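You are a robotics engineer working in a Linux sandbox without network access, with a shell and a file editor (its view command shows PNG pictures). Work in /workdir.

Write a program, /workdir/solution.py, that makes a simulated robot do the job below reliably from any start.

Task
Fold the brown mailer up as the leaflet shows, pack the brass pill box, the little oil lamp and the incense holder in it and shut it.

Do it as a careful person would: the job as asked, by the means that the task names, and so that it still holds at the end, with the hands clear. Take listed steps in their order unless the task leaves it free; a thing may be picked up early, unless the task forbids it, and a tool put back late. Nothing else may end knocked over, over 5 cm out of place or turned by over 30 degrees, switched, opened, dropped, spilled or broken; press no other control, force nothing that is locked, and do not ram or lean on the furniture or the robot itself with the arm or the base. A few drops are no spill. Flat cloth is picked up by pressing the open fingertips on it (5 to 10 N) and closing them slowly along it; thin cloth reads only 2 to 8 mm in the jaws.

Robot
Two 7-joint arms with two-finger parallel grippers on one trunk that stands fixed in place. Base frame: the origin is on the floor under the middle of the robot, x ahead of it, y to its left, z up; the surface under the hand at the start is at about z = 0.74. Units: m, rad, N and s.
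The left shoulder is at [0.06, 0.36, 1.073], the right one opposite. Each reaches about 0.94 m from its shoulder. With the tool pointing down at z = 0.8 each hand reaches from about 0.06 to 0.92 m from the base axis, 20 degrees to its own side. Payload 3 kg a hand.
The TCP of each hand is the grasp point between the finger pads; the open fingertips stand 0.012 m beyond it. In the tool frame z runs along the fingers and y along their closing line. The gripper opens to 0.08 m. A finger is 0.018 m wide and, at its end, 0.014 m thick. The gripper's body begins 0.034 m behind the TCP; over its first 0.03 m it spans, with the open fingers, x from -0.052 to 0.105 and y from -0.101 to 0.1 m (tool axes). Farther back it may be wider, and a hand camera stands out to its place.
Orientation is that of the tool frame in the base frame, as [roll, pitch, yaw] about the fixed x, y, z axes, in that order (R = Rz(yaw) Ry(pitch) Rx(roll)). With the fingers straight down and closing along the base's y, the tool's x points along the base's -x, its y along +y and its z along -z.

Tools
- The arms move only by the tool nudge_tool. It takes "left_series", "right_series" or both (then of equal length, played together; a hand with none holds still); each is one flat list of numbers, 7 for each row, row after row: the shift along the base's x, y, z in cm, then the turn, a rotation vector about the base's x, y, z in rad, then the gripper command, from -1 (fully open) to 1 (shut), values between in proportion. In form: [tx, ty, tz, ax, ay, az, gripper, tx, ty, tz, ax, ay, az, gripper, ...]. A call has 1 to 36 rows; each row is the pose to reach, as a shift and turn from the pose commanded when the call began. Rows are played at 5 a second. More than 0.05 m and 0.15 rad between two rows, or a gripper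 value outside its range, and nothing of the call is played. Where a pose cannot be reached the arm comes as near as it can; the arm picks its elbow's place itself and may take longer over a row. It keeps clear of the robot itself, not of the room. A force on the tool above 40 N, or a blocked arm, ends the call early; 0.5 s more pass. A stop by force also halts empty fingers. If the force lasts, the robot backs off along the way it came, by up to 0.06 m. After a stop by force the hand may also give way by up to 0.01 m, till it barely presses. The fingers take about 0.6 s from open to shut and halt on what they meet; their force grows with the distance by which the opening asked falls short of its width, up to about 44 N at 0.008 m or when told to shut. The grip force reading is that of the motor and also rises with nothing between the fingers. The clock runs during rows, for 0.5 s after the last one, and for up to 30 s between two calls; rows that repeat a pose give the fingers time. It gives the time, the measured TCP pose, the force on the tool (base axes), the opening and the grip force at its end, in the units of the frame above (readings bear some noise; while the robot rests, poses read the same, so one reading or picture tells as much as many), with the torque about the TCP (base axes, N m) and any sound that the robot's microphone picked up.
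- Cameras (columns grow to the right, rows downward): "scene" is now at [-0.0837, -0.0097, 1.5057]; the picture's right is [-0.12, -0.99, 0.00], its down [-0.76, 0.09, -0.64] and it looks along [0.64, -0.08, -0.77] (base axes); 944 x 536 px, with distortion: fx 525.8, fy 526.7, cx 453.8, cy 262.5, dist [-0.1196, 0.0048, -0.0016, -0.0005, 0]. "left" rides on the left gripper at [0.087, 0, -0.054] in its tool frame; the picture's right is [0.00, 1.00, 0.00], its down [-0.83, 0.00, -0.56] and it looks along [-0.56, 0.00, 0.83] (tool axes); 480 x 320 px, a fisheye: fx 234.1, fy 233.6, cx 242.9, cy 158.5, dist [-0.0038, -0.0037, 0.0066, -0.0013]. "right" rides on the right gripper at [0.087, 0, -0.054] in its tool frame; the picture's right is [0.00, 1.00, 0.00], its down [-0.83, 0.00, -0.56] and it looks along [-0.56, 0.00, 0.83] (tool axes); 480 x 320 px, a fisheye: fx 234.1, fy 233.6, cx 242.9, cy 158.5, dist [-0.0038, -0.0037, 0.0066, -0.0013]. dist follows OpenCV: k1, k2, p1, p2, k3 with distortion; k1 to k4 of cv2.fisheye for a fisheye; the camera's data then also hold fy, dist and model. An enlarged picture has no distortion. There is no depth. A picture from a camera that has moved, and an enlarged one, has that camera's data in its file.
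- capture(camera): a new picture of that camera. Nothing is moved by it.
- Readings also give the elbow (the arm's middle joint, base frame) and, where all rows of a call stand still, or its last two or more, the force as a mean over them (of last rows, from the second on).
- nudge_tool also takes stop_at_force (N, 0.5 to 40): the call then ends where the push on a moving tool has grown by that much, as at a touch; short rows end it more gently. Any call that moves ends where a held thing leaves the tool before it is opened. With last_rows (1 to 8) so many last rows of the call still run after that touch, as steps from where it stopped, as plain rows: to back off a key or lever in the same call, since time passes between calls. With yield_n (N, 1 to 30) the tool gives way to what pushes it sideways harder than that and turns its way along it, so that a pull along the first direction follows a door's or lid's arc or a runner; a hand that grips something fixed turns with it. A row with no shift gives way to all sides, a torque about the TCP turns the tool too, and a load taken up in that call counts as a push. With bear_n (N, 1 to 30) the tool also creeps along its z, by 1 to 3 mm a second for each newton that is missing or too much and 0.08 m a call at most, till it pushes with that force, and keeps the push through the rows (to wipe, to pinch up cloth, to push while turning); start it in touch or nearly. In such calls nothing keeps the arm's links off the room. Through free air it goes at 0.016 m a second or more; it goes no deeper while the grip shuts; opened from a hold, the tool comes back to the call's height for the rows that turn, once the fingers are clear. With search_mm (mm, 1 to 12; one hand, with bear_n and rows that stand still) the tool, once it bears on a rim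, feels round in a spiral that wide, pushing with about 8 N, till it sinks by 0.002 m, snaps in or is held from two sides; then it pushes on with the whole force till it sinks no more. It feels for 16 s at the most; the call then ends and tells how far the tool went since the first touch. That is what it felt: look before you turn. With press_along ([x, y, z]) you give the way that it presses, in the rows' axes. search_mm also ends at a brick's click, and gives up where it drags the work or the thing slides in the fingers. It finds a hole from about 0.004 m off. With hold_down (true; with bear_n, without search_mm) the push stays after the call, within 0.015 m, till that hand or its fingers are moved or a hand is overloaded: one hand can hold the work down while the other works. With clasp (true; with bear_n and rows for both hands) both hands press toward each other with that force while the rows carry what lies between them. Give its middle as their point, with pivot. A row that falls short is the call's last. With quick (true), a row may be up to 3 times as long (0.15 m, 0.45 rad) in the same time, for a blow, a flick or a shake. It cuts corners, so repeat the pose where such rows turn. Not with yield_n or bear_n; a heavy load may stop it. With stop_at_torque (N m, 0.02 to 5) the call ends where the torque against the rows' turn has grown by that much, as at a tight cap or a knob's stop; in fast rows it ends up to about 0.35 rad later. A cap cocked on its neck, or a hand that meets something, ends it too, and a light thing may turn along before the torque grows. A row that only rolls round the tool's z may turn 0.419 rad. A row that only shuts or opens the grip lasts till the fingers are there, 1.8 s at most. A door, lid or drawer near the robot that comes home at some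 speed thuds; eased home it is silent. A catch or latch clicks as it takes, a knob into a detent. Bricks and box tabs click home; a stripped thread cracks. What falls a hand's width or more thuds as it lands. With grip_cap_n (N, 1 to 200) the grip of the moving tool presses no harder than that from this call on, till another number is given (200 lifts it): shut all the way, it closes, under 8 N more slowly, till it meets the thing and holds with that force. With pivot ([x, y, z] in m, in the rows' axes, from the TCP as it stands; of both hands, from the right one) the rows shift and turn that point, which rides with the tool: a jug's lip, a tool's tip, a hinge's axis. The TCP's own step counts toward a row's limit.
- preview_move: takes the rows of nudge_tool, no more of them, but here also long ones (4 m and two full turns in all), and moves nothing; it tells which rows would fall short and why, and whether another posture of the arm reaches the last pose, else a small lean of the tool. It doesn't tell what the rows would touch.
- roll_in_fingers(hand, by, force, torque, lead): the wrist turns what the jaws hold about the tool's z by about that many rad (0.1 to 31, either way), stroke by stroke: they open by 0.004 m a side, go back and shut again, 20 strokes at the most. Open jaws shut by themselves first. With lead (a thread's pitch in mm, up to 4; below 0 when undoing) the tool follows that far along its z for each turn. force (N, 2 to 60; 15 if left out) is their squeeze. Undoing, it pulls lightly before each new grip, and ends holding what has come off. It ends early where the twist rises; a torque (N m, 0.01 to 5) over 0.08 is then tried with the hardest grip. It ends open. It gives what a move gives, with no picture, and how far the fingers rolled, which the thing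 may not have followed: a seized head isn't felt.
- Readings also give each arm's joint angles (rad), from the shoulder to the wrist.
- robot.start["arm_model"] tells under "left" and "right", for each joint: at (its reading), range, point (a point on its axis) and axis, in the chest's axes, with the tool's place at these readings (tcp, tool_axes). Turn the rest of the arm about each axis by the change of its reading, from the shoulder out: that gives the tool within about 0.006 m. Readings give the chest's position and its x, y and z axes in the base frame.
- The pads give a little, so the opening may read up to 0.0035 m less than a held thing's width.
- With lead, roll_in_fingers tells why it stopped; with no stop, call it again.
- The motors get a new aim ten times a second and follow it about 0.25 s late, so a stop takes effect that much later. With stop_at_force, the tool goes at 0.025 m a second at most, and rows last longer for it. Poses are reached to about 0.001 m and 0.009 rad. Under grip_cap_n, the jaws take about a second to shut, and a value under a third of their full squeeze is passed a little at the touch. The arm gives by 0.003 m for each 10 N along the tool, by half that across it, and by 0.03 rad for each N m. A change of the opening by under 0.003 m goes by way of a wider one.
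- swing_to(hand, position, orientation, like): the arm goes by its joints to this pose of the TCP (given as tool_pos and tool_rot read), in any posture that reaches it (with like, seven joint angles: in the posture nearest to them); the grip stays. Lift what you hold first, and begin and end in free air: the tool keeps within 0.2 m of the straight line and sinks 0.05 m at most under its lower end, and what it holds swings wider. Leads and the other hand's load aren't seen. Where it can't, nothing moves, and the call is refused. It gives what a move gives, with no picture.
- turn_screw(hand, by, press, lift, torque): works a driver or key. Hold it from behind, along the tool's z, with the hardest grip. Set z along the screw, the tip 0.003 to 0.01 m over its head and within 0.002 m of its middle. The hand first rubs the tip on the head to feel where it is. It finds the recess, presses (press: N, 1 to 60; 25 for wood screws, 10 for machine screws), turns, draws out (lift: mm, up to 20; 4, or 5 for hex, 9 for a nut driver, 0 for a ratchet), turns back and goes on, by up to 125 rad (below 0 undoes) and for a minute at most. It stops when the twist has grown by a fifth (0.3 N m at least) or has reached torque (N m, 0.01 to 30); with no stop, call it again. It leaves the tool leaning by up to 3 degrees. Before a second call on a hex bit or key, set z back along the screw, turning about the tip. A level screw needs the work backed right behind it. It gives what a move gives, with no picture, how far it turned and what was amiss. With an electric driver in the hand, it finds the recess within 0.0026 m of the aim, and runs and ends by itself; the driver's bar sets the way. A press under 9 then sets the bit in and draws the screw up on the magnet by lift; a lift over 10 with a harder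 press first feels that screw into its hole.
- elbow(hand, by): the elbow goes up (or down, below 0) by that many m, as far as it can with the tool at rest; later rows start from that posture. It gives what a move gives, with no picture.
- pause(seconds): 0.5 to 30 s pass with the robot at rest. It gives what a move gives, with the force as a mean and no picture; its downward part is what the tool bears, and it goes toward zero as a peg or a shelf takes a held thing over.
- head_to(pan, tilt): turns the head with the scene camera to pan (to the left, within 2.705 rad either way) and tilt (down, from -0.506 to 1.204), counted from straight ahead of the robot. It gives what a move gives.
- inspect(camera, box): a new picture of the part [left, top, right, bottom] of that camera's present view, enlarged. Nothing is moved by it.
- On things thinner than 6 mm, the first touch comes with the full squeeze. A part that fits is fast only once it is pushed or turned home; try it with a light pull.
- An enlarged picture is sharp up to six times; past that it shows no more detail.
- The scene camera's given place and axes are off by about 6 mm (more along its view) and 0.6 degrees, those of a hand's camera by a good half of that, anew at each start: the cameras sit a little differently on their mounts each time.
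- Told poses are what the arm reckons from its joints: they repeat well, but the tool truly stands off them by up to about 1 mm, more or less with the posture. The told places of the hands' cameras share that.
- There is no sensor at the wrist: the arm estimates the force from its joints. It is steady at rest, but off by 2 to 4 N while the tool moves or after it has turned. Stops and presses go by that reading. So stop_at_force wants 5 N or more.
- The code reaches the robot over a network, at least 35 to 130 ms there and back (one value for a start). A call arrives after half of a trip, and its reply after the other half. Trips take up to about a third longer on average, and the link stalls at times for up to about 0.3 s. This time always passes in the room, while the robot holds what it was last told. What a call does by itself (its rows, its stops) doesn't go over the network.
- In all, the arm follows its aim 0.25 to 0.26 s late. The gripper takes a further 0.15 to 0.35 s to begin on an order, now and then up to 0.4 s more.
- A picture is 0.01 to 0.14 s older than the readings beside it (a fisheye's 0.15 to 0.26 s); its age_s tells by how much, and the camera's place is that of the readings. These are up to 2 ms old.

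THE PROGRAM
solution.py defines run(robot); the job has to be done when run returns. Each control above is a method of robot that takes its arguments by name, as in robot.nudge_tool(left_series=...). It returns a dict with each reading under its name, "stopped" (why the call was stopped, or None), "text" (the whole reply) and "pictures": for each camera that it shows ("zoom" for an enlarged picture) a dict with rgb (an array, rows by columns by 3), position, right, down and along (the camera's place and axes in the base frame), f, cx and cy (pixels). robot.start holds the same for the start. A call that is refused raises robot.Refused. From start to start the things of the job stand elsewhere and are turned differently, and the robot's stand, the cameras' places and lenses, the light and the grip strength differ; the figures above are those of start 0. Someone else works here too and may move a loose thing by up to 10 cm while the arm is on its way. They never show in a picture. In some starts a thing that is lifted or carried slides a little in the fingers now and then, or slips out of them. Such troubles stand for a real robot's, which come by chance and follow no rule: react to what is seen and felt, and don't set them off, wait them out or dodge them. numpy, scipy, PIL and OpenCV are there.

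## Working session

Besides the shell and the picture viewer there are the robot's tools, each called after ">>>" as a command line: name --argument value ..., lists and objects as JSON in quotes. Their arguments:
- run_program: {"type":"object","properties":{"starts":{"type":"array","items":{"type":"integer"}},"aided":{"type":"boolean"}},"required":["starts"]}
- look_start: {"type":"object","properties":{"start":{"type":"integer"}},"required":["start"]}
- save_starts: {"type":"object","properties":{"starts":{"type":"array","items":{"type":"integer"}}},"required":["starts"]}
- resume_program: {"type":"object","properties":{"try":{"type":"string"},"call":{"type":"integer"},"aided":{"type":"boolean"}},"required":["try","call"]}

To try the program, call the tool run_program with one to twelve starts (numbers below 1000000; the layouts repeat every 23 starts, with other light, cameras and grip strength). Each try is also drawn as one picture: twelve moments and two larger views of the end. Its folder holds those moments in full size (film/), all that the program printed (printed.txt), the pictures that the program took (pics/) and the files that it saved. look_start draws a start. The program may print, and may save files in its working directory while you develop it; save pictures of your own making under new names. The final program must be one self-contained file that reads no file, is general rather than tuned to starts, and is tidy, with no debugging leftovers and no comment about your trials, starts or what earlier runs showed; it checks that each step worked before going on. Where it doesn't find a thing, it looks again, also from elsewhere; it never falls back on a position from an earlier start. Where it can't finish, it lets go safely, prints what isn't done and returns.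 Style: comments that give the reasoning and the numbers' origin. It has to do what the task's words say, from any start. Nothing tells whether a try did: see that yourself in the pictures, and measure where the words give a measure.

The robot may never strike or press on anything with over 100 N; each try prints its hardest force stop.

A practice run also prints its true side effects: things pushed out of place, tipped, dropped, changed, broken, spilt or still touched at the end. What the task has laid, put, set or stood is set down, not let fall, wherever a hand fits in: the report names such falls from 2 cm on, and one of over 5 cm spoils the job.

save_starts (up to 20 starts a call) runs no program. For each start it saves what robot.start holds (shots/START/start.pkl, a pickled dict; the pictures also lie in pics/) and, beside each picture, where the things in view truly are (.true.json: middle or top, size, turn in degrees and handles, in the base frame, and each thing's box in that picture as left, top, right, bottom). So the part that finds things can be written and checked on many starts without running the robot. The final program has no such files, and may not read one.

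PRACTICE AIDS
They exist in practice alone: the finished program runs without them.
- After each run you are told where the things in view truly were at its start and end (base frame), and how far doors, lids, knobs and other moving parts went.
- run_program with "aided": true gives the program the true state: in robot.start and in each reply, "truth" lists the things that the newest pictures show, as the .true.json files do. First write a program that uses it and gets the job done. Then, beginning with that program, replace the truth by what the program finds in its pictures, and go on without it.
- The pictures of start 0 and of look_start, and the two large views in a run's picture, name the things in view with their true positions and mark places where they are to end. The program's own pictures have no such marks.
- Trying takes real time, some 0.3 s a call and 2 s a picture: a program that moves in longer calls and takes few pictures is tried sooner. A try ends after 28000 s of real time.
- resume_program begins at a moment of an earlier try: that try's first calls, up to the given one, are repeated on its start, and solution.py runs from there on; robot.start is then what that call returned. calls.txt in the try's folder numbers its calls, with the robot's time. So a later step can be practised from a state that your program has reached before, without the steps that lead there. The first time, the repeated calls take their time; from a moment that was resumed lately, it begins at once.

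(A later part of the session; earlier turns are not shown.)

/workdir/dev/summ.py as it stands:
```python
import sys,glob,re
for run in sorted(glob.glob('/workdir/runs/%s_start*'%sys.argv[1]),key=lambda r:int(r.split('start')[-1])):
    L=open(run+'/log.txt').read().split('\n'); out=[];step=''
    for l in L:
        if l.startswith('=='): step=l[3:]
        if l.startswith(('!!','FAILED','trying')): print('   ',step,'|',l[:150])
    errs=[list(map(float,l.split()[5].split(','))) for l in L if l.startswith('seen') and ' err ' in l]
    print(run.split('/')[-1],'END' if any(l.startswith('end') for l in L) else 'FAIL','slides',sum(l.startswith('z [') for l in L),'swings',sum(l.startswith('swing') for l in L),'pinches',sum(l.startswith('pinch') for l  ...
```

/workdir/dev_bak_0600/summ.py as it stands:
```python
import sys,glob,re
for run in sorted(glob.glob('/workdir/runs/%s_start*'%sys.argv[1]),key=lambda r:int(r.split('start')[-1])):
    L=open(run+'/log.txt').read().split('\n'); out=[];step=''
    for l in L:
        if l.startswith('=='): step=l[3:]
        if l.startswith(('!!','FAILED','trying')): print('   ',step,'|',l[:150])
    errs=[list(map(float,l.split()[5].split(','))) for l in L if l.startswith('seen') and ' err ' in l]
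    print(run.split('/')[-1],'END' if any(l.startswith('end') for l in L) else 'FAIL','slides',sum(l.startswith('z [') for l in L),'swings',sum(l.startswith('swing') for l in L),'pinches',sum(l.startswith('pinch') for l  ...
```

>>> run_program --starts '[0,1,12,16,17,25,26,29]' --aided true

```text
start 0: the program ran to its end; ended at 535 s after 186 calls; force stops 0; side effects: none; picture: runs/058_start0/film.png
truly, at the start (base frame, m): brown mailer middle [0.576, -0.053, 0.741], turned -120.0 degrees; brass pill box middle [0.589, 0.255, 0.751], turned 118.0 degrees; brown mailer inside top [0.58, -0.055, 0.743], turned -120.0 degrees; little oil lamp middle [0.495, -0.425, 0.75], turned -58.0 degrees; incense holder middle [0.576, -0.482, 0.751], turned 134.0 degrees; brown mailer front wall middle [0.5, -0.01, 0.741], turned to 0.0 degrees (shut 90.0, open 0.0); brown mailer right inner wall middle [0.478, -0.226, 0.741], turned to 0.0 degrees (shut 90.0, open 0.0); brown mailer right front ear middle [0.442, -0.115, 0.741], turned to -0.0 degrees (shut 90.0, open 0.0); brown mailer right back ear middle [0.592, -0.2, 0.741], turned to 0.0 degrees (shut 90.0, open 0.0); brown mailer right wall top middle [0.495, -0.197, 0.741], turned to 0.0 degrees (shut 90.0, open 0.0); brown mailer left front ear middle [0.56, 0.094, 0.741], turned to -0.0 degrees (shut 90.0, open 0.0); brown mailer right lid wing middle [0.674, -0.235, 0.741], turned to 0.0 degrees (shut 90.0, open 0.0); brown mailer right outer wall middle [0.512, -0.166, 0.741], turned to -0.0 degrees (shut 90.0, open 0.0); brown mailer left outer wall middle [0.64, 0.06, 0.741], turned to -0.0 degrees (shut 90.0, open 0.0); brown mailer left wall top middle [0.658, 0.09, 0.741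], turned to 0.0 degrees (shut 90.0, open 0.0); brown mailer back wall middle [0.653, -0.097, 0.741], turned to -0.0 degrees (shut 90.0, open 0.0)
truly, at the end (base frame, m): brown mailer middle [0.483, 0.002, 0.741], turned -88.0 degrees; brass pill box middle [0.59, 0.327, 0.751], turned 119.0 degrees; brown mailer inside top [0.487, 0.002, 0.743], turned -88.0 degrees; little oil lamp middle [0.481, -0.037, 0.753], turned -92.0 degrees; incense holder middle [0.464, 0.0, 0.754], turned 139.0 degrees; brown mailer right wall top middle [0.486, -0.093, 0.805], turned to 88.8 degrees (shut 90.0, open 0.0); brown mailer right inner wall middle [0.486, -0.09, 0.774], turned to 90.5 degrees (shut 90.0, open 0.0); brown mailer lid middle [0.551, 0.004, 0.859], turned to 1.4 degrees (shut 90.0, open 0.0); brown mailer right outer wall middle [0.486, -0.097, 0.773], turned to 89.5 degrees (shut 90.0, open 0.0); brown mailer right front ear middle [0.455, -0.094, 0.772], turned to 89.5 degrees (shut 90.0, open 0.0); brown mailer right back ear middle [0.521, -0.092, 0.774], turned to 89.4 degrees (shut 90.0, open 0.0); brown mailer front wall middle [0.427, 0.0, 0.773], turned to 90.2 degrees (shut 90.0, open 0.0); brown mailer right lid wing middle [0.553, -0.107, 0.859], turned to 3.4 degrees (shut 90.0, open 0.0); brown mailer back wall middle [0.543, 0.003, 0.773], turned to 84.0 degrees (shut 90.0, open 0.0); brown mailer tuck flap middle [0.545, 0.004, 0.939], turned to 27.1 degrees (shut 90.0, open 0.0); brown mailer left wall top middle [0.481, 0.097, 0.805], turned to 85.6 degrees (shut 90.0, open 0.0)
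truly, parts that move: brown mailer front wall turns from 90 (shut) to 0 (open) degrees: 0 at the start, 0 to 147.6 on the way, 90.2 at the end; brown mailer right inner wall turns from 90 (shut) to 0 (open) degrees: 0 at the start, 0 to 112 on the way, 90.5 at the end; brown mailer right front ear turns from 90 (shut) to 0 (open) degrees: -0 at the start, -30 to 139.3 on the way, 89.5 at the end; brown mailer right back ear turns from 90 (shut) to 0 (open) degrees: 0 at the start, 0 to 129.1 on the way, 89.4 at the end; brown mailer right wall top turns from 90 (shut) to 0 (open) degrees: 0 at the start, 0 to 99 on the way, 88.8 at the end; brown mailer left front ear turns from 90 (shut) to 0 (open) degrees: -0 at the start, -30 to 139.9 on the way, 89.5 at the end; brown mailer right lid wing turns from 90 (shut) to 0 (open) degrees: 0 at the start, 0 to 16.2 on the way, 3.4 at the end; brown mailer right outer wall turns from 90 (shut) to 0 (open) degrees: -0 at the start, -0 to 90.4 on the way, 89.5 at the end
FAILED packing a pose is out of reach

start 1: the program ran to its end; ended at 774 s after 271 calls; force stops 0; side effects: none; picture: runs/058_start1/film.png
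truly, at the start (base frame, m): brown mailer middle [0.517, -0.133, 0.741], turned -103.0 degrees; brass pill box middle [0.74, 0.131, 0.751], turned -74.0 degrees; brown mailer inside top [0.521, -0.134, 0.743], turned -103.0 degrees; little oil lamp middle [0.628, -0.457, 0.75], turned -168.0 degrees; incense holder middle [0.757, -0.34, 0.751], turned -7.0 degrees; brown mailer left wall top middle [0.553, 0.027, 0.741], turned to 0.0 degrees (shut 90.0, open 0.0); brown mailer left outer wall middle [0.546, -0.007, 0.741], turned to -0.0 degrees (shut 90.0, open 0.0); brown mailer left inner wall middle [0.561, 0.061, 0.741], turned to 0.0 degrees (shut 90.0, open 0.0); brown mailer left front ear middle [0.459, 0.003, 0.741], turned to -0.0 degrees (shut 90.0, open 0.0); brown mailer right inner wall middle [0.473, -0.328, 0.741], turned to 0.0 degrees (shut 90.0, open 0.0); brown mailer left back ear middle [0.628, -0.035, 0.741], turned to 0.0 degrees (shut 90.0, open 0.0); brown mailer right wall top middle [0.481, -0.294, 0.741], turned to 0.0 degrees (shut 90.0, open 0.0); brown mailer right back ear middle [0.575, -0.269, 0.741], turned to 0.0 degrees (shut 90.0, open 0.0); brown mailer right outer wall middle [0.489, -0.26, 0.741], turned to -0.0 degrees (shut 90.0, open 0.0); brown mailer front wall middle [0.431, -0.114, 0.741], turned to 0.0 degrees (shut 90.0, open 0.0); brown mailer right lid wing middle [0.663, -0.279, 0.741], turned to 0.0 degrees (shut 90.0, open 0.0)
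truly, at the end (base frame, m): brown mailer left wall top middle [0.488, 0.101, 0.805], turned to 89.0 degrees (shut 90.0, open 0.0); brown mailer left lid wing middle [0.489, 0.091, 0.779], turned to 95.4 degrees (shut 90.0, open 0.0); brown mailer left outer wall middle [0.488, 0.104, 0.773], turned to 89.6 degrees (shut 90.0, open 0.0); brown mailer left inner wall middle [0.488, 0.097, 0.774], turned to 90.4 degrees (shut 90.0, open 0.0); brown mailer lid middle [0.491, 0.006, 0.802], turned to 91.2 degrees (shut 90.0, open 0.0); brown mailer back wall middle [0.547, 0.008, 0.773], turned to 91.2 degrees (shut 90.0, open 0.0); brown mailer front wall middle [0.434, 0.004, 0.773], turned to 89.1 degrees (shut 90.0, open 0.0); brown mailer right wall top middle [0.494, -0.089, 0.805], turned to 89.0 degrees (shut 90.0, open 0.0); brown mailer right inner wall middle [0.494, -0.085, 0.774], turned to 90.3 degrees (shut 90.0, open 0.0); brown mailer right outer wall middle [0.494, -0.093, 0.773], turned to 89.6 degrees (shut 90.0, open 0.0); lantern column middle [0.612, -0.88, 0.8], turned -90.0 degrees
truly, parts that move: brown mailer left wall top turns from 90 (shut) to 0 (open) degrees: 0 at the start, -0.6 to 98.1 on the way, 89 at the end; brown mailer left outer wall turns from 90 (shut) to 0 (open) degrees: -0 at the start, -0 to 90.4 on the way, 89.6 at the end; brown mailer left inner wall turns from 90 (shut) to 0 (open) degrees: 0 at the start, 0 to 108.9 on the way, 90.4 at the end; brown mailer left front ear turns from 90 (shut) to 0 (open) degrees: -0 at the start, -22.6 to 141.6 on the way, 89.5 at the end; brown mailer right inner wall turns from 90 (shut) to 0 (open) degrees: 0 at the start, 0 to 109.7 on the way, 90.3 at the end; brown mailer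 left back ear turns from 90 (shut) to 0 (open) degrees: 0 at the start, -1.6 to 130.2 on the way, 89.5 at the end; brown mailer right wall top turns from 90 (shut) to 0 (open) degrees: 0 at the start, 0 to 98.7 on the way, 89 at the end; brown mailer right back ear turns from 90 (shut) to 0 (open) degrees: 0 at the start, -1.6 to 124.6 on the way, 89.5 at the end
done

start 12: the program ran to its end; ended at 744 s after 263 calls; force stops 0; side effects: none; picture: runs/058_start12/film.png
truly, at the start (base frame, m): brown mailer middle [0.57, -0.115, 0.741], turned -98.0 degrees; brass pill box middle [0.578, 0.217, 0.751], turned -30.0 degrees; brown mailer inside top [0.574, -0.115, 0.743], turned -98.0 degrees; little oil lamp middle [0.693, -0.393, 0.75], turned -100.0 degrees; incense holder middle [0.606, -0.416, 0.751], turned 167.0 degrees; brown mailer right inner wall middle [0.542, -0.312, 0.741], turned to 0.0 degrees (shut 90.0, open 0.0); brown mailer right wall top middle [0.547, -0.278, 0.741], turned to 0.0 degrees (shut 90.0, open 0.0); brown mailer right front ear middle [0.468, -0.222, 0.741], turned to -0.0 degrees (shut 90.0, open 0.0); brown mailer right outer wall middle [0.552, -0.243, 0.741], turned to -0.0 degrees (shut 90.0, open 0.0); brown mailer left outer wall middle [0.588, 0.014, 0.741], turned to -0.0 degrees (shut 90.0, open 0.0); brown mailer left wall top middle [0.592, 0.049, 0.741], turned to 0.0 degrees (shut 90.0, open 0.0); brown mailer left front ear middle [0.5, 0.016, 0.741], turned to -0.0 degrees (shut 90.0, open 0.0); brown mailer left inner wall middle [0.597, 0.083, 0.741], turned to 0.0 degrees (shut 90.0, open 0.0); brown mailer left back ear middle [0.672, -0.008, 0.741], turned to 0.0 degrees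 (shut 90.0, open 0.0); brown mailer right back ear middle [0.639, -0.245, 0.741], turned to 0.0 degrees (shut 90.0, open 0.0); brown mailer front wall middle [0.483, -0.103, 0.741], turned to 0.0 degrees (shut 90.0, open 0.0)
truly, at the end (base frame, m): brown mailer left wall top middle [0.545, 0.103, 0.805], turned to 86.9 degrees (shut 90.0, open 0.0); brown mailer left lid wing middle [0.545, 0.094, 0.779], turned to 91.1 degrees (shut 90.0, open 0.0); brown mailer left outer wall middle [0.545, 0.106, 0.773], turned to 89.6 degrees (shut 90.0, open 0.0); brown mailer left inner wall middle [0.545, 0.099, 0.774], turned to 92.4 degrees (shut 90.0, open 0.0); brown mailer lid middle [0.541, 0.008, 0.802], turned to 91.2 degrees (shut 90.0, open 0.0); brown mailer back wall middle [0.597, 0.005, 0.773], turned to 91.2 degrees (shut 90.0, open 0.0); brown mailer tuck flap middle [0.487, 0.01, 0.772], turned to 88.4 degrees (shut 90.0, open 0.0); brown mailer front wall middle [0.484, 0.01, 0.773], turned to 88.8 degrees (shut 90.0, open 0.0); brown mailer right wall top middle [0.537, -0.087, 0.805], turned to 85.3 degrees (shut 90.0, open 0.0); brown mailer right inner wall middle [0.537, -0.084, 0.774], turned to 94.1 degrees (shut 90.0, open 0.0); brown mailer right outer wall middle [0.537, -0.091, 0.773], turned to 89.6 degrees (shut 90.0, open 0.0)
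truly, parts that move: brown mailer right inner wall turns from 90 (shut) to 0 (open) degrees: 0 at the start, 0 to 112.3 on the way, 94.1 at the end; brown mailer right wall top turns from 90 (shut) to 0 (open) degrees: 0 at the start, 0 to 99.3 on the way, 85.3 at the end; brown mailer right front ear turns from 90 (shut) to 0 (open) degrees: -0 at the start, -25.1 to 139.4 on the way, 89.5 at the end; brown mailer right outer wall turns from 90 (shut) to 0 (open) degrees: -0 at the start, -0 to 90.4 on the way, 89.6 at the end; brown mailer left outer wall turns from 90 (shut) to 0 (open) degrees: -0 at the start, -0 to 90.4 on the way, 89.6 at the end; brown mailer left wall top turns from 90 (shut) to 0 (open) degrees: 0 at the start, -0.5 to 99.1 on the way, 86.9 at the end; brown mailer left front ear turns from 90 (shut) to 0 (open) degrees: -0 at the start, -25.1 to 138.1 on the way, 89.5 at the end; brown mailer left inner wall turns from 90 (shut) to 0 (open) degrees: 0 at the start, 0 to 119 on the way, 92.4 at the end
done

start 16: the program ran to its end; ended at 785 s after 287 calls; force stops 0; side effects: none; picture: runs/058_start16/film.png
truly, at the start (base frame, m): brown mailer middle [0.555, -0.063, 0.741], turned -87.0 degrees; brass pill box middle [0.644, 0.236, 0.751], turned -134.0 degrees; brown mailer inside top [0.559, -0.063, 0.743], turned -87.0 degrees; little oil lamp middle [0.58, -0.348, 0.75], turned -93.0 degrees; incense holder middle [0.726, -0.265, 0.751], turned 34.0 degrees; brown mailer left inner wall middle [0.546, 0.136, 0.741], turned to 0.0 degrees (shut 90.0, open 0.0); brown mailer left wall top middle [0.548, 0.102, 0.741], turned to 0.0 degrees (shut 90.0, open 0.0); brown mailer left outer wall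 middle [0.549, 0.067, 0.741], turned to -0.0 degrees (shut 90.0, open 0.0); brown mailer left front ear middle [0.463, 0.053, 0.741], turned to -0.0 degrees (shut 90.0, open 0.0); brown mailer left back ear middle [0.636, 0.061, 0.741], turned to 0.0 degrees (shut 90.0, open 0.0); brown mailer left lid wing middle [0.725, 0.055, 0.741], turned to 0.0 degrees (shut 90.0, open 0.0); brown mailer right inner wall middle [0.565, -0.262, 0.741], turned to 0.0 degrees (shut 90.0, open 0.0); brown mailer front wall middle [0.468, -0.067, 0.741], turned to -0.0 degrees (shut 90.0, open 0.0); brown mailer back wall middle [0.644, -0.059, 0.741], turned to -0.0 degrees (shut 90.0, open 0.0); brown mailer right wall top middle [0.563, -0.228, 0.741], turned to 0.0 degrees (shut 90.0, open 0.0); brown mailer right outer wall middle [0.562, -0.193, 0.741], turned to -0.0 degrees (shut 90.0, open 0.0)
truly, at the end (base frame, m): brown mailer left wall top middle [0.533, 0.099, 0.805], turned to 83.4 degrees (shut 90.0, open 0.0); brown mailer left lid wing middle [0.534, 0.089, 0.779], turned to 93.8 degrees (shut 90.0, open 0.0); brown mailer left outer wall middle [0.533, 0.102, 0.773], turned to 89.6 degrees (shut 90.0, open 0.0); brown mailer left inner wall middle [0.533, 0.095, 0.774], turned to 95.9 degrees (shut 90.0, open 0.0); brown mailer lid middle [0.531, 0.004, 0.802], turned to 91.2 degrees (shut 90.0, open 0.0); brown mailer back wall middle [0.586, 0.002, 0.773], turned to 91.2 degrees (shut 90.0, open 0.0); brown mailer front wall middle [0.474, 0.006, 0.773], turned to 89.1 degrees (shut 90.0, open 0.0); brown mailer right wall top middle [0.528, -0.091, 0.805], turned to 87.1 degrees (shut 90.0, open 0.0); brown mailer right inner wall middle [0.528, -0.087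, 0.774], turned to 92.2 degrees (shut 90.0, open 0.0); brown mailer right outer wall middle [0.528, -0.095, 0.773], turned to 89.6 degrees (shut 90.0, open 0.0); lantern column middle [0.662, -0.78, 0.8], turned -90.0 degrees; lantern column middle [0.662, -0.83, 0.8], turned -90.0 degrees
truly, parts that move: brown mailer left inner wall turns from 90 (shut) to 0 (open) degrees: 0 at the start, 0 to 111.7 on the way, 95.9 at the end; brown mailer left wall top turns from 90 (shut) to 0 (open) degrees: 0 at the start, -0.4 to 99.1 on the way, 83.4 at the end; brown mailer left outer wall turns from 90 (shut) to 0 (open) degrees: -0 at the start, -0 to 90.4 on the way, 89.6 at the end; brown mailer left front ear turns from 90 (shut) to 0 (open) degrees: -0 at the start, -26.1 to 136 on the way, 89.5 at the end; brown mailer left back ear turns from 90 (shut) to 0 (open) degrees: 0 at the start, -1.4 to 127.8 on the way, 89.5 at the end; brown mailer left lid wing turns from 90 (shut) to 0 (open) degrees: 0 at the start, 0 to 158.6 on the way, 93.8 at the end; brown mailer right inner wall turns from 90 (shut) to 0 (open) degrees: 0 at the start, 0 to 110.5 on the way, 92.2 at the end; brown mailer front wall turns from 90 (shut) to 0 (open) degrees: -0 at the start, -0 to 145.8 on the way, 89.1 at the end
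done

start 17: the program ran to its end; ended at 609 s after 230 calls; force stops 0; side effects: none; picture: runs/058_start17/film.png
truly, at the start (base frame, m): brown mailer middle [0.445, 0.047, 0.741], turned -77.0 degrees; brass pill box middle [0.493, 0.33, 0.751], turned -109.0 degrees; brown mailer inside top [0.448, 0.048, 0.743], turned -77.0 degrees; little oil lamp middle [0.636, -0.243, 0.75], turned 165.0 degrees; incense holder middle [0.405, -0.184, 0.751], turned 43.0 degrees; brown mailer right inner wall middle [0.49, -0.147, 0.741], turned to 0.0 degrees (shut 90.0, open 0.0); brown mailer right wall top middle [0.482, -0.113, 0.741], turned to 0.0 degrees (shut 90.0, open 0.0); brown mailer right outer wall middle [0.474, -0.079, 0.741], turned to -0.0 degrees (shut 90.0, open 0.0); brown mailer left back ear middle [0.501, 0.184, 0.741], turned to 0.0 degrees (shut 90.0, open 0.0); brown mailer left wall top middle [0.407, 0.208, 0.741], turned to 0.0 degrees (shut 90.0, open 0.0); brown mailer left outer wall middle [0.415, 0.174, 0.741], turned to -0.0 degrees (shut 90.0, open 0.0); brown mailer right back ear middle [0.556, -0.05, 0.741], turned to 0.0 degrees (shut 90.0, open 0.0); brown mailer left inner wall middle [0.399, 0.241, 0.741], turned to 0.0 degrees (shut 90.0, open 0.0); brown mailer right front ear middle [0.388, -0.09, 0.741], turned to -0.0 degrees (shut 90.0, open 0.0); brown mailer left lid wing middle [0.589, 0.194, 0.741], turned to 0.0 degrees (shut 90.0, open 0.0); brown mailer back wall middle [0.53, 0.067, 0.741], turned to -0.0 degrees (shut 90.0, open 0.0)
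truly, at the end (base frame, m): brown mailer middle [0.444, 0.001, 0.741], turned -90.0 degrees; brass pill box middle [0.513, 0.33, 0.751], turned -109.0 degrees; brown mailer inside top [0.448, 0.001, 0.743], turned -90.0 degrees; little oil lamp middle [0.454, -0.033, 0.753], turned 87.0 degrees; incense holder middle [0.426, 0.002, 0.754], turned 45.0 degrees; brown mailer right wall top middle [0.444, -0.094, 0.805], turned to 88.0 degrees (shut 90.0, open 0.0); brown mailer right lid wing middle [0.511, -0.109, 0.859], turned to 4.3 degrees (shut 90.0, open 0.0); brown mailer right outer wall middle [0.444, -0.097, 0.773], turned to 89.5 degrees (shut 90.0, open 0.0); brown mailer right front ear middle [0.412, -0.094, 0.772], turned to 89.5 degrees (shut 90.0, open 0.0); brown mailer right inner wall middle [0.444, -0.09, 0.774], turned to 91.4 degrees (shut 90.0, open 0.0); brown mailer right back ear middle [0.478, -0.094, 0.774], turned to 89.4 degrees (shut 90.0, open 0.0); brown mailer front wall middle [0.386, 0.001, 0.773], turned to 88.9 degrees (shut 90.0, open 0.0); brown mailer lid middle [0.512, 0.001, 0.859], turned to -0.2 degrees (shut 90.0, open 0.0); brown mailer tuck flap middle [0.508, 0.001, 0.939], turned to 28.5 degrees (shut 90.0, open 0.0); brown mailer back wall middle [0.503, 0.001, 0.773], turned to 84.1 degrees (shut 90.0, open 0.0); brown mailer left wall top middle [0.444, 0.097, 0.805], turned to 89.9 degrees (shut 90.0, open 0.0)
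truly, parts that move: brown mailer right inner wall turns from 90 (shut) to 0 (open) degrees: 0 at the start, 0 to 110.6 on the way, 91.4 at the end; brown mailer right wall top turns from 90 (shut) to 0 (open) degrees: 0 at the start, 0 to 99 on the way, 88 at the end; brown mailer right outer wall turns from 90 (shut) to 0 (open) degrees: -0 at the start, -0 to 90.4 on the way, 89.5 at the end; brown mailer left back ear turns from 90 (shut) to 0 (open) degrees: 0 at the start, -1.4 to 128.1 on the way, 89.5 at the end; brown mailer left wall top turns from 90 (shut) to 0 (open) degrees: 0 at the start, -0.6 to 99.1 on the way, 89.9 at the end; brown mailer left outer wall turns from 90 (shut) to 0 (open) degrees: -0 at the start, -0 to 90.4 on the way, 89.6 at the end; brown mailer right back ear turns from 90 (shut) to 0 (open) degrees: 0 at the start, -1.4 to 129.6 on the way, 89.4 at the end; brown mailer left inner wall turns from 90 (shut) to 0 (open) degrees: 0 at the start, 0 to 101.9 on the way, 89.4 at the end
FAILED packing a pose is out of reach

start 25: the program ran to its end; ended at 799 s after 288 calls; force stops 0; side effects: none; picture: runs/058_start25/film.png
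truly, at the start (base frame, m): brown mailer middle [0.559, 0.051, 0.741], turned -92.0 degrees; brass pill box middle [0.521, 0.329, 0.751], turned 59.0 degrees; brown mailer inside top [0.563, 0.051, 0.743], turned -92.0 degrees; little oil lamp middle [0.717, -0.14, 0.75], turned -138.0 degrees; incense holder middle [0.607, -0.264, 0.751], turned -165.0 degrees; brown mailer right inner wall middle [0.553, -0.148, 0.741], turned to 0.0 degrees (shut 90.0, open 0.0); brown mailer left front ear middle [0.475, 0.174, 0.741], turned to -0.0 degrees (shut 90.0, open 0.0); brown mailer left outer wall middle [0.562, 0.181, 0.741], turned to -0.0 degrees (shut 90.0, open 0.0); brown mailer left wall top middle [0.563, 0.216, 0.741], turned to 0.0 degrees (shut 90.0, open 0.0); brown mailer left inner wall middle [0.564, 0.25, 0.741], turned to 0.0 degrees (shut 90.0, open 0.0); brown mailer right wall top middle [0.554, -0.114, 0.741], turned to 0.0 degrees (shut 90.0, open 0.0); brown mailer front wall middle [0.471, 0.054, 0.741], turned to 0.0 degrees (shut 90.0, open 0.0); brown mailer right outer wall middle [0.555, -0.079, 0.741], turned to -0.0 degrees (shut 90.0, open 0.0); brown mailer left back ear middle [0.649, 0.169, 0.741], turned to 0.0 degrees (shut 90.0, open 0.0); brown mailer right front ear middle [0.469, -0.066, 0.741], turned to -0.0 degrees (shut 90.0, open 0.0); brown mailer right back ear middle [0.642, -0.071, 0.741], turned to 0.0 degrees (shut 90.0, open 0.0)
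truly, at the end (base frame, m): brown mailer left wall top middle [0.481, 0.1, 0.805], turned to 89.1 degrees (shut 90.0, open 0.0); brown mailer left lid wing middle [0.482, 0.091, 0.779], turned to 92.6 degrees (shut 90.0, open 0.0); brown mailer left outer wall middle [0.481, 0.103, 0.773], turned to 89.6 degrees (shut 90.0, open 0.0); brown mailer left inner wall middle [0.481, 0.096, 0.774], turned to 90.2 degrees (shut 90.0, open 0.0); brown mailer lid middle [0.484, 0.005, 0.802], turned to 91.2 degrees (shut 90.0, open 0.0); brown mailer back wall middle [0.539, 0.006, 0.773], turned to 91.2 degrees (shut 90.0, open 0.0); brown mailer front wall middle [0.427, 0.004, 0.773], turned to 89.1 degrees (shut 90.0, open 0.0); lantern column middle [0.612, -0.73, 0.8], turned -90.0 degrees; brown mailer right wall top middle [0.486, -0.09, 0.805], turned to 88.4 degrees (shut 90.0, open 0.0); brown mailer right inner wall middle [0.486, -0.086, 0.774], turned to 91.0 degrees (shut 90.0, open 0.0); brown mailer right outer wall middle [0.486, -0.094, 0.773], turned to 89.6 degrees (shut 90.0, open 0.0); lantern column middle [0.612, -0.78, 0.8], turned -90.0 degrees; lantern column middle [0.612, -0.83, 0.8], turned -90.0 degrees; pierced brass panel middle [0.748, -0.753, 0.799], turned -30.0 degrees; lantern column middle [0.612, -0.88, 0.8], turned -90.0 degrees; column board middle [0.612, -0.855, 0.754], turned -90.0 degrees
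truly, parts that move: brown mailer right inner wall turns from 90 (shut) to 0 (open) degrees: 0 at the start, 0 to 109.7 on the way, 91 at the end; brown mailer left front ear turns from 90 (shut) to 0 (open) degrees: -0 at the start, -25.1 to 140.4 on the way, 89.5 at the end; brown mailer left outer wall turns from 90 (shut) to 0 (open) degrees: -0 at the start, -0 to 90.4 on the way, 89.6 at the end; brown mailer left wall top turns from 90 (shut) to 0 (open) degrees: 0 at the start, -0.6 to 99.2 on the way, 89.1 at the end; brown mailer left inner wall turns from 90 (shut) to 0 (open) degrees: 0 at the start, 0 to 110.1 on the way, 90.2 at the end; brown mailer right wall top turns from 90 (shut) to 0 (open) degrees: 0 at the start, -0.1 to 99.4 on the way, 88.4 at the end; brown mailer front wall turns from 90 (shut) to 0 (open) degrees: 0 at the start, 0 to 145.5 on the way, 89.1 at the end; brown mailer right outer wall turns from 90 (shut) to 0 (open) degrees: -0 at the start, -0 to 90.4 on the way, 89.6 at the end
done

start 26: the program ran to its end; ended at 849 s after 323 calls; force stops 0; side effects: none; picture: runs/058_start26/film.png
truly, at the start (base frame, m): brown mailer middle [0.561, -0.122, 0.741], turned -70.0 degrees; brass pill box middle [0.594, 0.328, 0.751], turned -45.0 degrees; brown mailer inside top [0.564, -0.121, 0.743], turned -70.0 degrees; little oil lamp middle [0.72, -0.328, 0.75], turned 99.0 degrees; incense holder middle [0.565, -0.364, 0.751], turned -134.0 degrees; brown mailer left inner wall middle [0.492, 0.064, 0.741], turned to 0.0 degrees (shut 90.0, open 0.0); brown mailer left wall top middle [0.503, 0.032, 0.741], turned to 0.0 degrees (shut 90.0, open 0.0); brown mailer left outer wall middle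 [0.516, 0.0, 0.741], turned to -0.0 degrees (shut 90.0, open 0.0); brown mailer left front ear middle [0.438, -0.04, 0.741], turned to -0.0 degrees (shut 90.0, open 0.0); brown mailer left back ear middle [0.6, 0.02, 0.741], turned to 0.0 degrees (shut 90.0, open 0.0); brown mailer left lid wing middle [0.686, 0.042, 0.741], turned to 0.0 degrees (shut 90.0, open 0.0); brown mailer right front ear middle [0.521, -0.265, 0.741], turned to -0.0 degrees (shut 90.0, open 0.0); brown mailer right inner wall middle [0.63, -0.309, 0.741], turned to 0.0 degrees (shut 90.0, open 0.0); brown mailer front wall middle [0.478, -0.153, 0.741], turned to 0.0 degrees (shut 90.0, open 0.0); brown mailer back wall middle [0.643, -0.092, 0.741], turned to -0.0 degrees (shut 90.0, open 0.0); brown mailer right wall top middle [0.618, -0.277, 0.741], turned to 0.0 degrees (shut 90.0, open 0.0)
truly, at the end (base frame, m): brown mailer left wall top middle [0.546, 0.097, 0.805], turned to 88.1 degrees (shut 90.0, open 0.0); brown mailer left lid wing middle [0.547, 0.088, 0.779], turned to 92.2 degrees (shut 90.0, open 0.0); brown mailer left outer wall middle [0.547, 0.101, 0.773], turned to 89.6 degrees (shut 90.0, open 0.0); brown mailer left inner wall middle [0.546, 0.094, 0.774], turned to 91.2 degrees (shut 90.0, open 0.0); brown mailer lid middle [0.545, 0.002, 0.802], turned to 91.1 degrees (shut 90.0, open 0.0); brown mailer back wall middle [0.6, 0.001, 0.773], turned to 91.2 degrees (shut 90.0, open 0.0); brown mailer tuck flap middle [0.49, 0.003, 0.772], turned to 88.4 degrees (shut 90.0, open 0.0); brown mailer front wall middle [0.487, 0.003, 0.773], turned to 88.4 degrees (shut 90.0, open 0.0); brown mailer right wall top middle [0.542, -0.093, 0.805], turned to 88.9 degrees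 (shut 90.0, open 0.0); brown mailer right inner wall middle [0.542, -0.089, 0.774], turned to 90.5 degrees (shut 90.0, open 0.0); brown mailer right outer wall middle [0.542, -0.096, 0.773], turned to 89.6 degrees (shut 90.0, open 0.0)
truly, parts that move: brown mailer left inner wall turns from 90 (shut) to 0 (open) degrees: 0 at the start, 0 to 118.2 on the way, 91.2 at the end; brown mailer left wall top turns from 90 (shut) to 0 (open) degrees: 0 at the start, -0.5 to 97.8 on the way, 88.1 at the end; brown mailer left outer wall turns from 90 (shut) to 0 (open) degrees: -0 at the start, -0 to 90.4 on the way, 89.6 at the end; brown mailer left front ear turns from 90 (shut) to 0 (open) degrees: -0 at the start, -24.3 to 139.7 on the way, 89.5 at the end; brown mailer left back ear turns from 90 (shut) to 0 (open) degrees: 0 at the start, -1.6 to 127.2 on the way, 89.5 at the end; brown mailer left lid wing turns from 90 (shut) to 0 (open) degrees: 0 at the start, 0 to 156.2 on the way, 92.2 at the end; brown mailer right front ear turns from 90 (shut) to 0 (open) degrees: -0 at the start, -24.3 to 138.6 on the way, 89.5 at the end; brown mailer right inner wall turns from 90 (shut) to 0 (open) degrees: 0 at the start, -0.1 to 110.8 on the way, 90.5 at the end
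done

start 29: the program ran to its end; ended at 862 s after 314 calls; force stops 0; side effects: none; picture: runs/058_start29/film.png
truly, at the start (base frame, m): brown mailer middle [0.553, -0.176, 0.741], turned -94.0 degrees; brass pill box middle [0.574, 0.16, 0.751], turned 135.0 degrees; brown mailer inside top [0.557, -0.176, 0.743], turned -94.0 degrees; little oil lamp middle [0.762, -0.383, 0.75], turned 9.0 degrees; incense holder middle [0.615, -0.424, 0.751], turned 95.0 degrees; brown mailer right inner wall middle [0.537, -0.375, 0.741], turned to 0.0 degrees (shut 90.0, open 0.0); brown mailer right wall top middle [0.54, -0.34, 0.741], turned to 0.0 degrees (shut 90.0, open 0.0); brown mailer right outer wall middle [0.543, -0.306, 0.741], turned to -0.0 degrees (shut 90.0, open 0.0); brown mailer left inner wall middle [0.568, 0.022, 0.741], turned to 0.0 degrees (shut 90.0, open 0.0); brown mailer left wall top middle [0.566, -0.012, 0.741], turned to 0.0 degrees (shut 90.0, open 0.0); brown mailer right front ear middle [0.457, -0.289, 0.741], turned to -0.0 degrees (shut 90.0, open 0.0); brown mailer left back ear middle [0.648, -0.063, 0.741], turned to 0.0 degrees (shut 90.0, open 0.0); brown mailer left outer wall middle [0.563, -0.046, 0.741], turned to -0.0 degrees (shut 90.0, open 0.0); brown mailer left lid wing middle [0.736, -0.08, 0.741], turned to 0.0 degrees (shut 90.0, open 0.0); brown mailer right back ear middle [0.63, -0.302, 0.741], turned to 0.0 degrees (shut 90.0, open 0.0); brown mailer left front ear middle [0.476, -0.05, 0.741], turned to -0.0 degrees (shut 90.0, open 0.0)
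truly, at the end (base frame, m): brown mailer left wall top middle [0.484, 0.092, 0.805], turned to 83.1 degrees (shut 90.0, open 0.0); brown mailer left lid wing middle [0.485, 0.082, 0.779], turned to 94.5 degrees (shut 90.0, open 0.0); brown mailer left outer wall middle [0.484, 0.096, 0.773], turned to 89.6 degrees (shut 90.0, open 0.0); brown mailer left inner wall middle [0.484, 0.089, 0.774], turned to 96.2 degrees (shut 90.0, open 0.0); brown mailer lid middle [0.485, -0.003, 0.802], turned to 91.2 degrees (shut 90.0, open 0.0); brown mailer back wall middle [0.541, -0.002, 0.773], turned to 91.2 degrees (shut 90.0, open 0.0); brown mailer front wall middle [0.428, -0.004, 0.773], turned to 89.1 degrees (shut 90.0, open 0.0); brown mailer right wall top middle [0.486, -0.098, 0.805], turned to 89.4 degrees (shut 90.0, open 0.0); brown mailer right inner wall middle [0.486, -0.094, 0.774], turned to 90.0 degrees (shut 90.0, open 0.0); brown mailer right outer wall middle [0.486, -0.101, 0.773], turned to 89.6 degrees (shut 90.0, open 0.0)
truly, parts that move: brown mailer right inner wall turns from 90 (shut) to 0 (open) degrees: 0 at the start, 0 to 111.3 on the way, 90 at the end; brown mailer right wall top turns from 90 (shut) to 0 (open) degrees: 0 at the start, 0 to 99.2 on the way, 89.4 at the end; brown mailer right outer wall turns from 90 (shut) to 0 (open) degrees: -0 at the start, -0 to 90.4 on the way, 89.6 at the end; brown mailer left inner wall turns from 90 (shut) to 0 (open) degrees: 0 at the start, 0 to 118.6 on the way, 96.2 at the end; brown mailer left wall top turns from 90 (shut) to 0 (open) degrees: 0 at the start, -0.6 to 99.1 on the way, 83.1 at the end; brown mailer right front ear turns from 90 (shut) to 0 (open) degrees: -0 at the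 start, -24.1 to 140.2 on the way, 89.5 at the end; brown mailer left back ear turns from 90 (shut) to 0 (open) degrees: 0 at the start, -1.6 to 129.1 on the way, 89.5 at the end; brown mailer left outer wall turns from 90 (shut) to 0 (open) degrees: -0 at the start, -0 to 90.4 on the way, 89.6 at the end
done
```

```bash
cd /workdir; python dev/summ.py 058; for s in 0 17; do tail -7 runs/058_start$s/log.txt | cut -c1-330; done; grep -h "^72/113\|^up " runs/058_start*/log.txt | cut -c1-120
```

```text
    packing #155 | !! #184 nudge_tool None ['right hand out of reach, approached as far as the arm can: row 4 (row 4: joint 5, 6 at its end (1 is at the shoulder); short
    packing #155 | trying again: a pose is out of reach
    packing #155 | !! #186 nudge_tool None ['right hand out of reach, approached as far as the arm can: row 1 (row 1: joint 5, 6 at its end (1 is at the shoulder); short
    packing #155 | FAILED packing a pose is out of reach #186 ['handle:656', 'release:613', 'go:422', 'play:160']
058_start0 FAIL slides 1 swings 3 pinches 2 tucks 0 last 0.474,-0.001,-2.4 err [[0.5, -0.7, -0.0]]
    shutting the lid #247 | !! #258 nudge_tool stopped in row 3 (left hand): the held thing left the tool; the commanded pose is now the measured one []
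058_start1 END slides 2 swings 4 pinches 2 tucks 1 last 0.490,0.005,1.8 err [[-0.8, -1.7, 0.2]]
058_start12 END slides 2 swings 3 pinches 2 tucks 1 last 0.540,0.009,-2.7 err [[-1.1, 1.8, -0.0]]
058_start16 END slides 1 swings 3 pinches 2 tucks 1 last 0.532,0.003,-1.7 err [[0.3, 0.5, -0.4]]
    packing #192 | !! #228 nudge_tool None ['right hand out of reach, approached as far as the arm can: row 8 (row 8: joint 5, 6 at its end (1 is at the shoulder); short
    packing #192 | trying again: a pose is out of reach
    packing #192 | !! #230 nudge_tool None ['right hand out of reach, approached as far as the arm can: row 1 (row 1: joint 5, 6 at its end (1 is at the shoulder); short
    packing #192 | FAILED packing a pose is out of reach #230 ['handle:656', 'release:613', 'go:422', 'play:160']
058_start17 FAIL slides 2 swings 0 pinches 2 tucks 0 last 0.439,0.004,-2.2 err [[-0.1, 0.5, 0.4]]
    shutting the lid #264 | !! #275 nudge_tool stopped in row 3 (left hand): the held thing left the tool; the commanded pose is now the measured one []
058_start25 END slides 1 swings 3 pinches 2 tucks 1 last 0.484,0.005,1.2 err [[-0.6, 1.1, -0.6]]
    packing #191 | !! #200 nudge_tool stopped in row 10 (right hand): the held thing left the tool; the commanded pose is now the measured one []
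    packing #191 | trying again: stopped in row 10 (right hand): the held thing left the tool; the commanded pose is now the measured one
    packing #191 | !! #219 nudge_tool stopped in row 11 (right hand): the held thing left the tool; the commanded pose is now the measured one []
    packing #191 | trying again: stopped in row 11 (right hand): the held thing left the tool; the commanded pose is now the measured one
    shutting the lid #299 | !! #313 nudge_tool stopped in row 3 (left hand): the held thing left the tool; the commanded pose is now the measured one []
058_start26 END slides 2 swings 2 pinches 2 tucks 1 last 0.544,0.002,-1.6 err [[-0.6, -0.0, -0.8]]
    packing #192 | !! #214 nudge_tool stopped in row 5 (right hand): the force on the tool changed by as much as was asked; the commanded pose now lies on the row's line
    packing #192 | trying again: stopped in row 5 (right hand): the force on the tool changed by as much as was asked; the commanded pose now lies on the row's line, as 
    packing #192 | !! #227 nudge_tool stopped in row 8 (right hand): the held thing left the tool; the commanded pose is now the measured one []
    packing #192 | trying again: stopped in row 8 (right hand): the held thing left the tool; the commanded pose is now the measured one
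058_start29 END slides 2 swings 3 pinches 2 tucks 1 last 0.488,-0.003,2.2 err [[0.9, -3.3, -0.0]]
gripped oil lamp | l F0,-1,2 w78 r F0,1,-1 w41 | box 1,0 y-1  #178
down | l F0,-1,2 w78 r F1,3,0 w41 | box 9,3 y4 t2 bw=84 lid=-0 #182
!! #184 nudge_tool None ['right hand out of reach, approached as far as the arm can: row 4 (row 4: joint 5, 6 at its end (1 is at the shoulder); short by 0.017 m and 0.0 rad)']
trying again: a pose is out of reach
!! #186 nudge_tool None ['right hand out of reach, approached as far as the arm can: row 1 (row 1: joint 5, 6 at its end (1 is at the shoulder); short by 0.011 m and 0.017 rad)']
FAILED packing a pose is out of reach #186 ['handle:656', 'release:613', 'go:422', 'play:160']
failed | l F0,-1,2 w78 r F0,3,0 w55 | box 9,3 y4  lid=1 tf=27 #186
gripped oil lamp | l F0,1,1 w77 r F3,0,1 w41 | box 0,-2 y0  #221
down | l F-2,-1,1 w77 r F1,-1,2 w41 | box 5,-2 y2 t2 bw=84 lid=-4 #225
!! #228 nudge_tool None ['right hand out of reach, approached as far as the arm can: row 8 (row 8: joint 5, 6 at its end (1 is at the shoulder); short by 0.01 m and 0.017 rad)']
trying again: a pose is out of reach
!! #230 nudge_tool None ['right hand out of reach, approached as far as the arm can: row 1 (row 1: joint 5, 6 at its end (1 is at the shoulder); short by 0.016 m and 0.0 rad)']
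FAILED packing a pose is out of reach #230 ['handle:656', 'release:613', 'go:422', 'play:160']
failed | l F0,0,1 w77 r F4,-2,-1 w55 | box 6,-2 y2  lid=-0 tf=28 #230
72/113 | l F1,-4,5 w57 r F-2,0,8 w60 | box 0,2 y1  lid=67 tf=118 #262
up | l F-5,-2,0 w80 r F-1,-1,7 w61 | box -2,3 y1  #265
72/113 | l F0,-1,3 w55 r F-6,-3,10 w60 | box 1,-1 y1  lid=68 tf=116 #254
up | l F-3,-1,-2 w80 r F-5,-2,10 w60 | box 1,-1 y1  #257
72/113 | l F8,-2,4 w55 r F-2,2,8 w60 | box -3,1 y0  lid=66 tf=120 #278
up | l F4,-2,0 w80 r F0,1,9 w60 | box -3,1 y0  #281
72/113 | l F11,5,0 w57 r F-1,-2,8 w60 | box -2,0 y1  lid=66 tf=121 #279
up | l F4,4,-3 w80 r F-2,-2,7 w60 | box -2,0 y1  #282
72/113 | l F2,-1,2 w55 r F3,-2,12 w60 | box -1,0 y1  lid=67 tf=117 #314
up | l F2,-1,0 w80 r F2,-3,12 w60 | box -2,0 y1  #317
72/113 | l F3,1,2 w56 r F-4,-1,12 w60 | box -2,4 y0  lid=64 tf=120 #304
up | l F-4,3,-3 w80 r F-3,-2,12 w60 | box -2,4 y0  #307
```

```bash
cd /workdir; for s in 0 17; do sed -n '/== packing/,$p' runs/058_start$s/log.txt | cut -c1-170 | head -12; done; sed -n '/== packing/,/== the wings/p' runs/058_start29/log.txt | cut -c1-150;  sed -n '/== packing/,/== the wings/p' runs/058_start26/log.txt | cut -c1-150; ls runs/058_start0/film; sed -n 178,187p runs/058_start0/calls.txt | cut -c1-200
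```

```text
== packing #155
exam incense holder True [0.576, -0.482] cam [-4.0, 2.8] err [0.1, -0.1]
gripped incense holder | l F-1,-2,3 w78 r F1,1,0 w39 | box 1,0 y-1  #162
down | l F0,-1,2 w78 r F0,0,0 w39 | box 1,0 y-1  #166
seen 0.474,-0.001,-2.4 share 0.99 err -0.7,-0.1,0.6 lid=2 #171 q [0.4, -0.9, -0.1, -0.3]
exam oil lamp True [0.498, -0.423] cam [-4.2, 2.3] err [3.4, 1.6]
gripped oil lamp | l F0,-1,2 w78 r F0,1,-1 w41 | box 1,0 y-1  #178
down | l F0,-1,2 w78 r F1,3,0 w41 | box 9,3 y4 t2 bw=84 lid=-0 #182
!! #184 nudge_tool None ['right hand out of reach, approached as far as the arm can: row 4 (row 4: joint 5, 6 at its end (1 is at the shoulder); short by 0.017 m and 0.0 
trying again: a pose is out of reach
!! #186 nudge_tool None ['right hand out of reach, approached as far as the arm can: row 1 (row 1: joint 5, 6 at its end (1 is at the shoulder); short by 0.011 m and 0.01
FAILED packing a pose is out of reach #186 ['handle:656', 'release:613', 'go:422', 'play:160']
== packing #192
exam oil lamp True [0.632, -0.328] cam [-1.4, -1.0] err [-3.7, -0.8]
seen 0.438,0.004,-2.2 share 0.97 err -0.5,1.5,-0.2 lid=3 #198 q [-0.6, 0.2, 0.4, -0.8]
exam incense holder True [0.518, -0.327] cam [-2.0, -1.2] err [-1.2, -0.1]
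gripped incense holder | l F0,0,0 w77 r F1,-2,1 w39 | box 1,-2 y0  #205
down | l F0,1,1 w77 r F1,-2,-1 w39 | box 1,-2 y0  #209
seen 0.439,0.004,-2.2 share 0.98 err -0.4,1.6,-0.2 lid=3 #214 q [-0.6, 0.2, 0.6, -1.1]
exam oil lamp True [0.633, -0.328] cam [-2.1, -0.8] err [-3.1, -0.9]
gripped oil lamp | l F0,1,1 w77 r F3,0,1 w41 | box 0,-2 y0  #221
down | l F-2,-1,1 w77 r F1,-1,2 w41 | box 5,-2 y2 t2 bw=84 lid=-4 #225
!! #228 nudge_tool None ['right hand out of reach, approached as far as the arm can: row 8 (row 8: joint 5, 6 at its end (1 is at the shoulder); short by 0.01 m and 0.017
trying again: a pose is out of reach
== packing #192
exam incense holder True [0.644, -0.46] cam [-1.3, -0.3] err [3.0, -0.8]
gripped incense holder | l F1,-1,0 w80 r F1,0,0 w39 | box 0,3 y-1  #199
down | l F2,-3,-1 w80 r F-1,0,1 w39 | box 0,3 y-1  #203
seen 0.480,-0.005,0.4 share 0.96 err 1.5,-3.2,0.4 lid=0 #208 q [0.3, -0.7, 0.9, -1.4]
exam oil lamp True [0.774, -0.402] cam [-1.0, -0.2] err [0.2, -1.3]
!! #214 nudge_tool stopped in row 5 (right hand): the force on the tool changed by as much as was asked; the commanded pose now lies on the row's line
trying again: stopped in row 5 (right hand): the force on the tool changed by as much as was asked; the commanded pose now lies on the row's line, as 
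seen 0.481,-0.005,0.6 share 0.92 err 1.7,-3.5,0.6 lid=0 #218 q [0.3, -0.7, 0.9, -1.4]
exam oil lamp True [0.747, -0.343] cam [-1.3, -0.9] err [1.0, -0.0]
gripped oil lamp | l F1,-3,0 w80 r F0,0,0 w41 | box -2,4 y-1  #225
!! #227 nudge_tool stopped in row 8 (right hand): the held thing left the tool; the commanded pose is now the measured one []
trying again: stopped in row 8 (right hand): the held thing left the tool; the commanded pose is now the measured one
seen 0.481,-0.005,0.5 share 0.90 err 1.6,-2.9,0.5 lid=0 #231 q [0.3, -0.7, 0.9, -1.4]
exam oil lamp True [0.701, -0.334] cam [-0.9, -0.3] err [-0.0, -0.9]
gripped oil lamp | l F0,-3,1 w80 r F0,0,-1 w41 | box -2,3 y0  #238
down | l F2,-1,0 w80 r F0,0,-1 w41 | box -2,3 y0  #242
seen 0.481,-0.005,0.5 share 0.90 err 1.7,-2.9,0.5 lid=0 #247 q [0.3, -0.7, 0.9, -1.4]
exam pill box True [0.587, 0.329] cam [-3.1, -1.6] err [-1.4, 1.0]
gripped pill box | l F-1,2,-1 w43 r F0,1,-2 w80 | box -2,3 y0  #254
down | l F-1,1,-1 w43 r F-1,0,0 w80 | box -2,3 y0  #258
seen 0.481,-0.004,0.5 share 0.94 err 1.8,-2.2,0.5 lid=0 #263 q [0.8, -1.2, 0.9, -1.4]
== the wings #263
== packing #191
exam incense holder True [0.548, -0.404] cam [-1.6, -3.9] err [-0.2, 0.3]
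gripped incense holder | l F-1,0,0 w78 r F1,1,2 w39 | box 1,1 y1  #198
!! #200 nudge_tool stopped in row 10 (right hand): the held thing left the tool; the commanded pose is now the measured one []
trying again: stopped in row 10 (right hand): the held thing left the tool; the commanded pose is now the measured one
seen 0.543,0.001,-0.7 share 0.99 err -0.2,-0.7,-0.7 lid=2 #204 q [-0.0, -0.4, -0.1, -0.4]
exam oil lamp True [0.765, -0.336] cam [-1.1, -3.8] err [-2.9, 0.1]
seen 0.543,0.002,-0.7 share 0.99 err 0.1,-0.5,-0.7 lid=2 #210 q [-0.0, -0.4, -0.2, -0.2]
exam incense holder True [0.533, -0.234] cam [-1.9, -4.0] err [-0.1, 0.1]
gripped incense holder | l F-1,0,2 w78 r F0,0,1 w39 | box 0,0 y1  #217
!! #219 nudge_tool stopped in row 11 (right hand): the held thing left the tool; the commanded pose is now the measured one []
trying again: stopped in row 11 (right hand): the held thing left the tool; the commanded pose is now the measured one
seen 0.543,0.001,-0.8 share 0.99 err -0.1,-0.7,-0.8 lid=2 #223 q [-0.0, -0.4, -0.2, -0.3]
exam incense holder True [0.532, -0.215] cam [-1.8, -3.1] err [0.5, -0.3]
gripped incense holder | l F0,-3,0 w78 r F1,1,0 w39 | box 0,1 y1  #230
down | l F0,-2,0 w78 r F0,0,-2 w39 | box 0,1 y1  #234
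seen 0.543,0.001,-0.7 share 0.99 err -0.1,-0.7,-0.7 lid=2 #239 q [-0.0, -0.4, -0.2, -0.2]
exam oil lamp True [0.766, -0.336] cam [-1.6, -4.2] err [-2.4, 0.4]
gripped oil lamp | l F0,-1,0 w78 r F0,-1,-1 w41 | box 0,1 y1  #246
down | l F0,-1,-1 w78 r F1,-1,0 w41 | box 0,1 y1  #250
seen 0.543,0.002,-0.8 share 0.99 err -0.1,-0.3,-0.8 lid=2 #255 q [-0.0, -0.4, 0.4, -0.9]
exam pill box True [0.622, 0.33] cam [0.3, -0.2] err [-0.1, -0.8]
gripped pill box | l F0,0,1 w44 r F-1,0,1 w80 | box 0,0 y1  #262
down | l F0,1,0 w43 r F-1,0,0 w80 | box 0,0 y1  #266
seen 0.543,0.002,-0.7 share 0.99 err -0.2,-0.3,-0.7 lid=2 #271 q [0.4, -0.8, 0.4, -0.8]
== the wings #271
00_0s.png
01_34s.png
02_56s.png
03_93s.png
04_120s.png
05_175s.png
06_236s.png
07_298s.png
08_343s.png
09_445s.png
10_501s.png
11_535s.png
178 521.0 s nudge_tool
179 522.6 s nudge_tool
180 526.1 s nudge_tool
181 528.0 s nudge_tool
182 529.6 s nudge_tool
183 531.5 s nudge_tool
184 532.9 s nudge_tool
185 534.7 s nudge_tool
186 535.4 s nudge_tool
```

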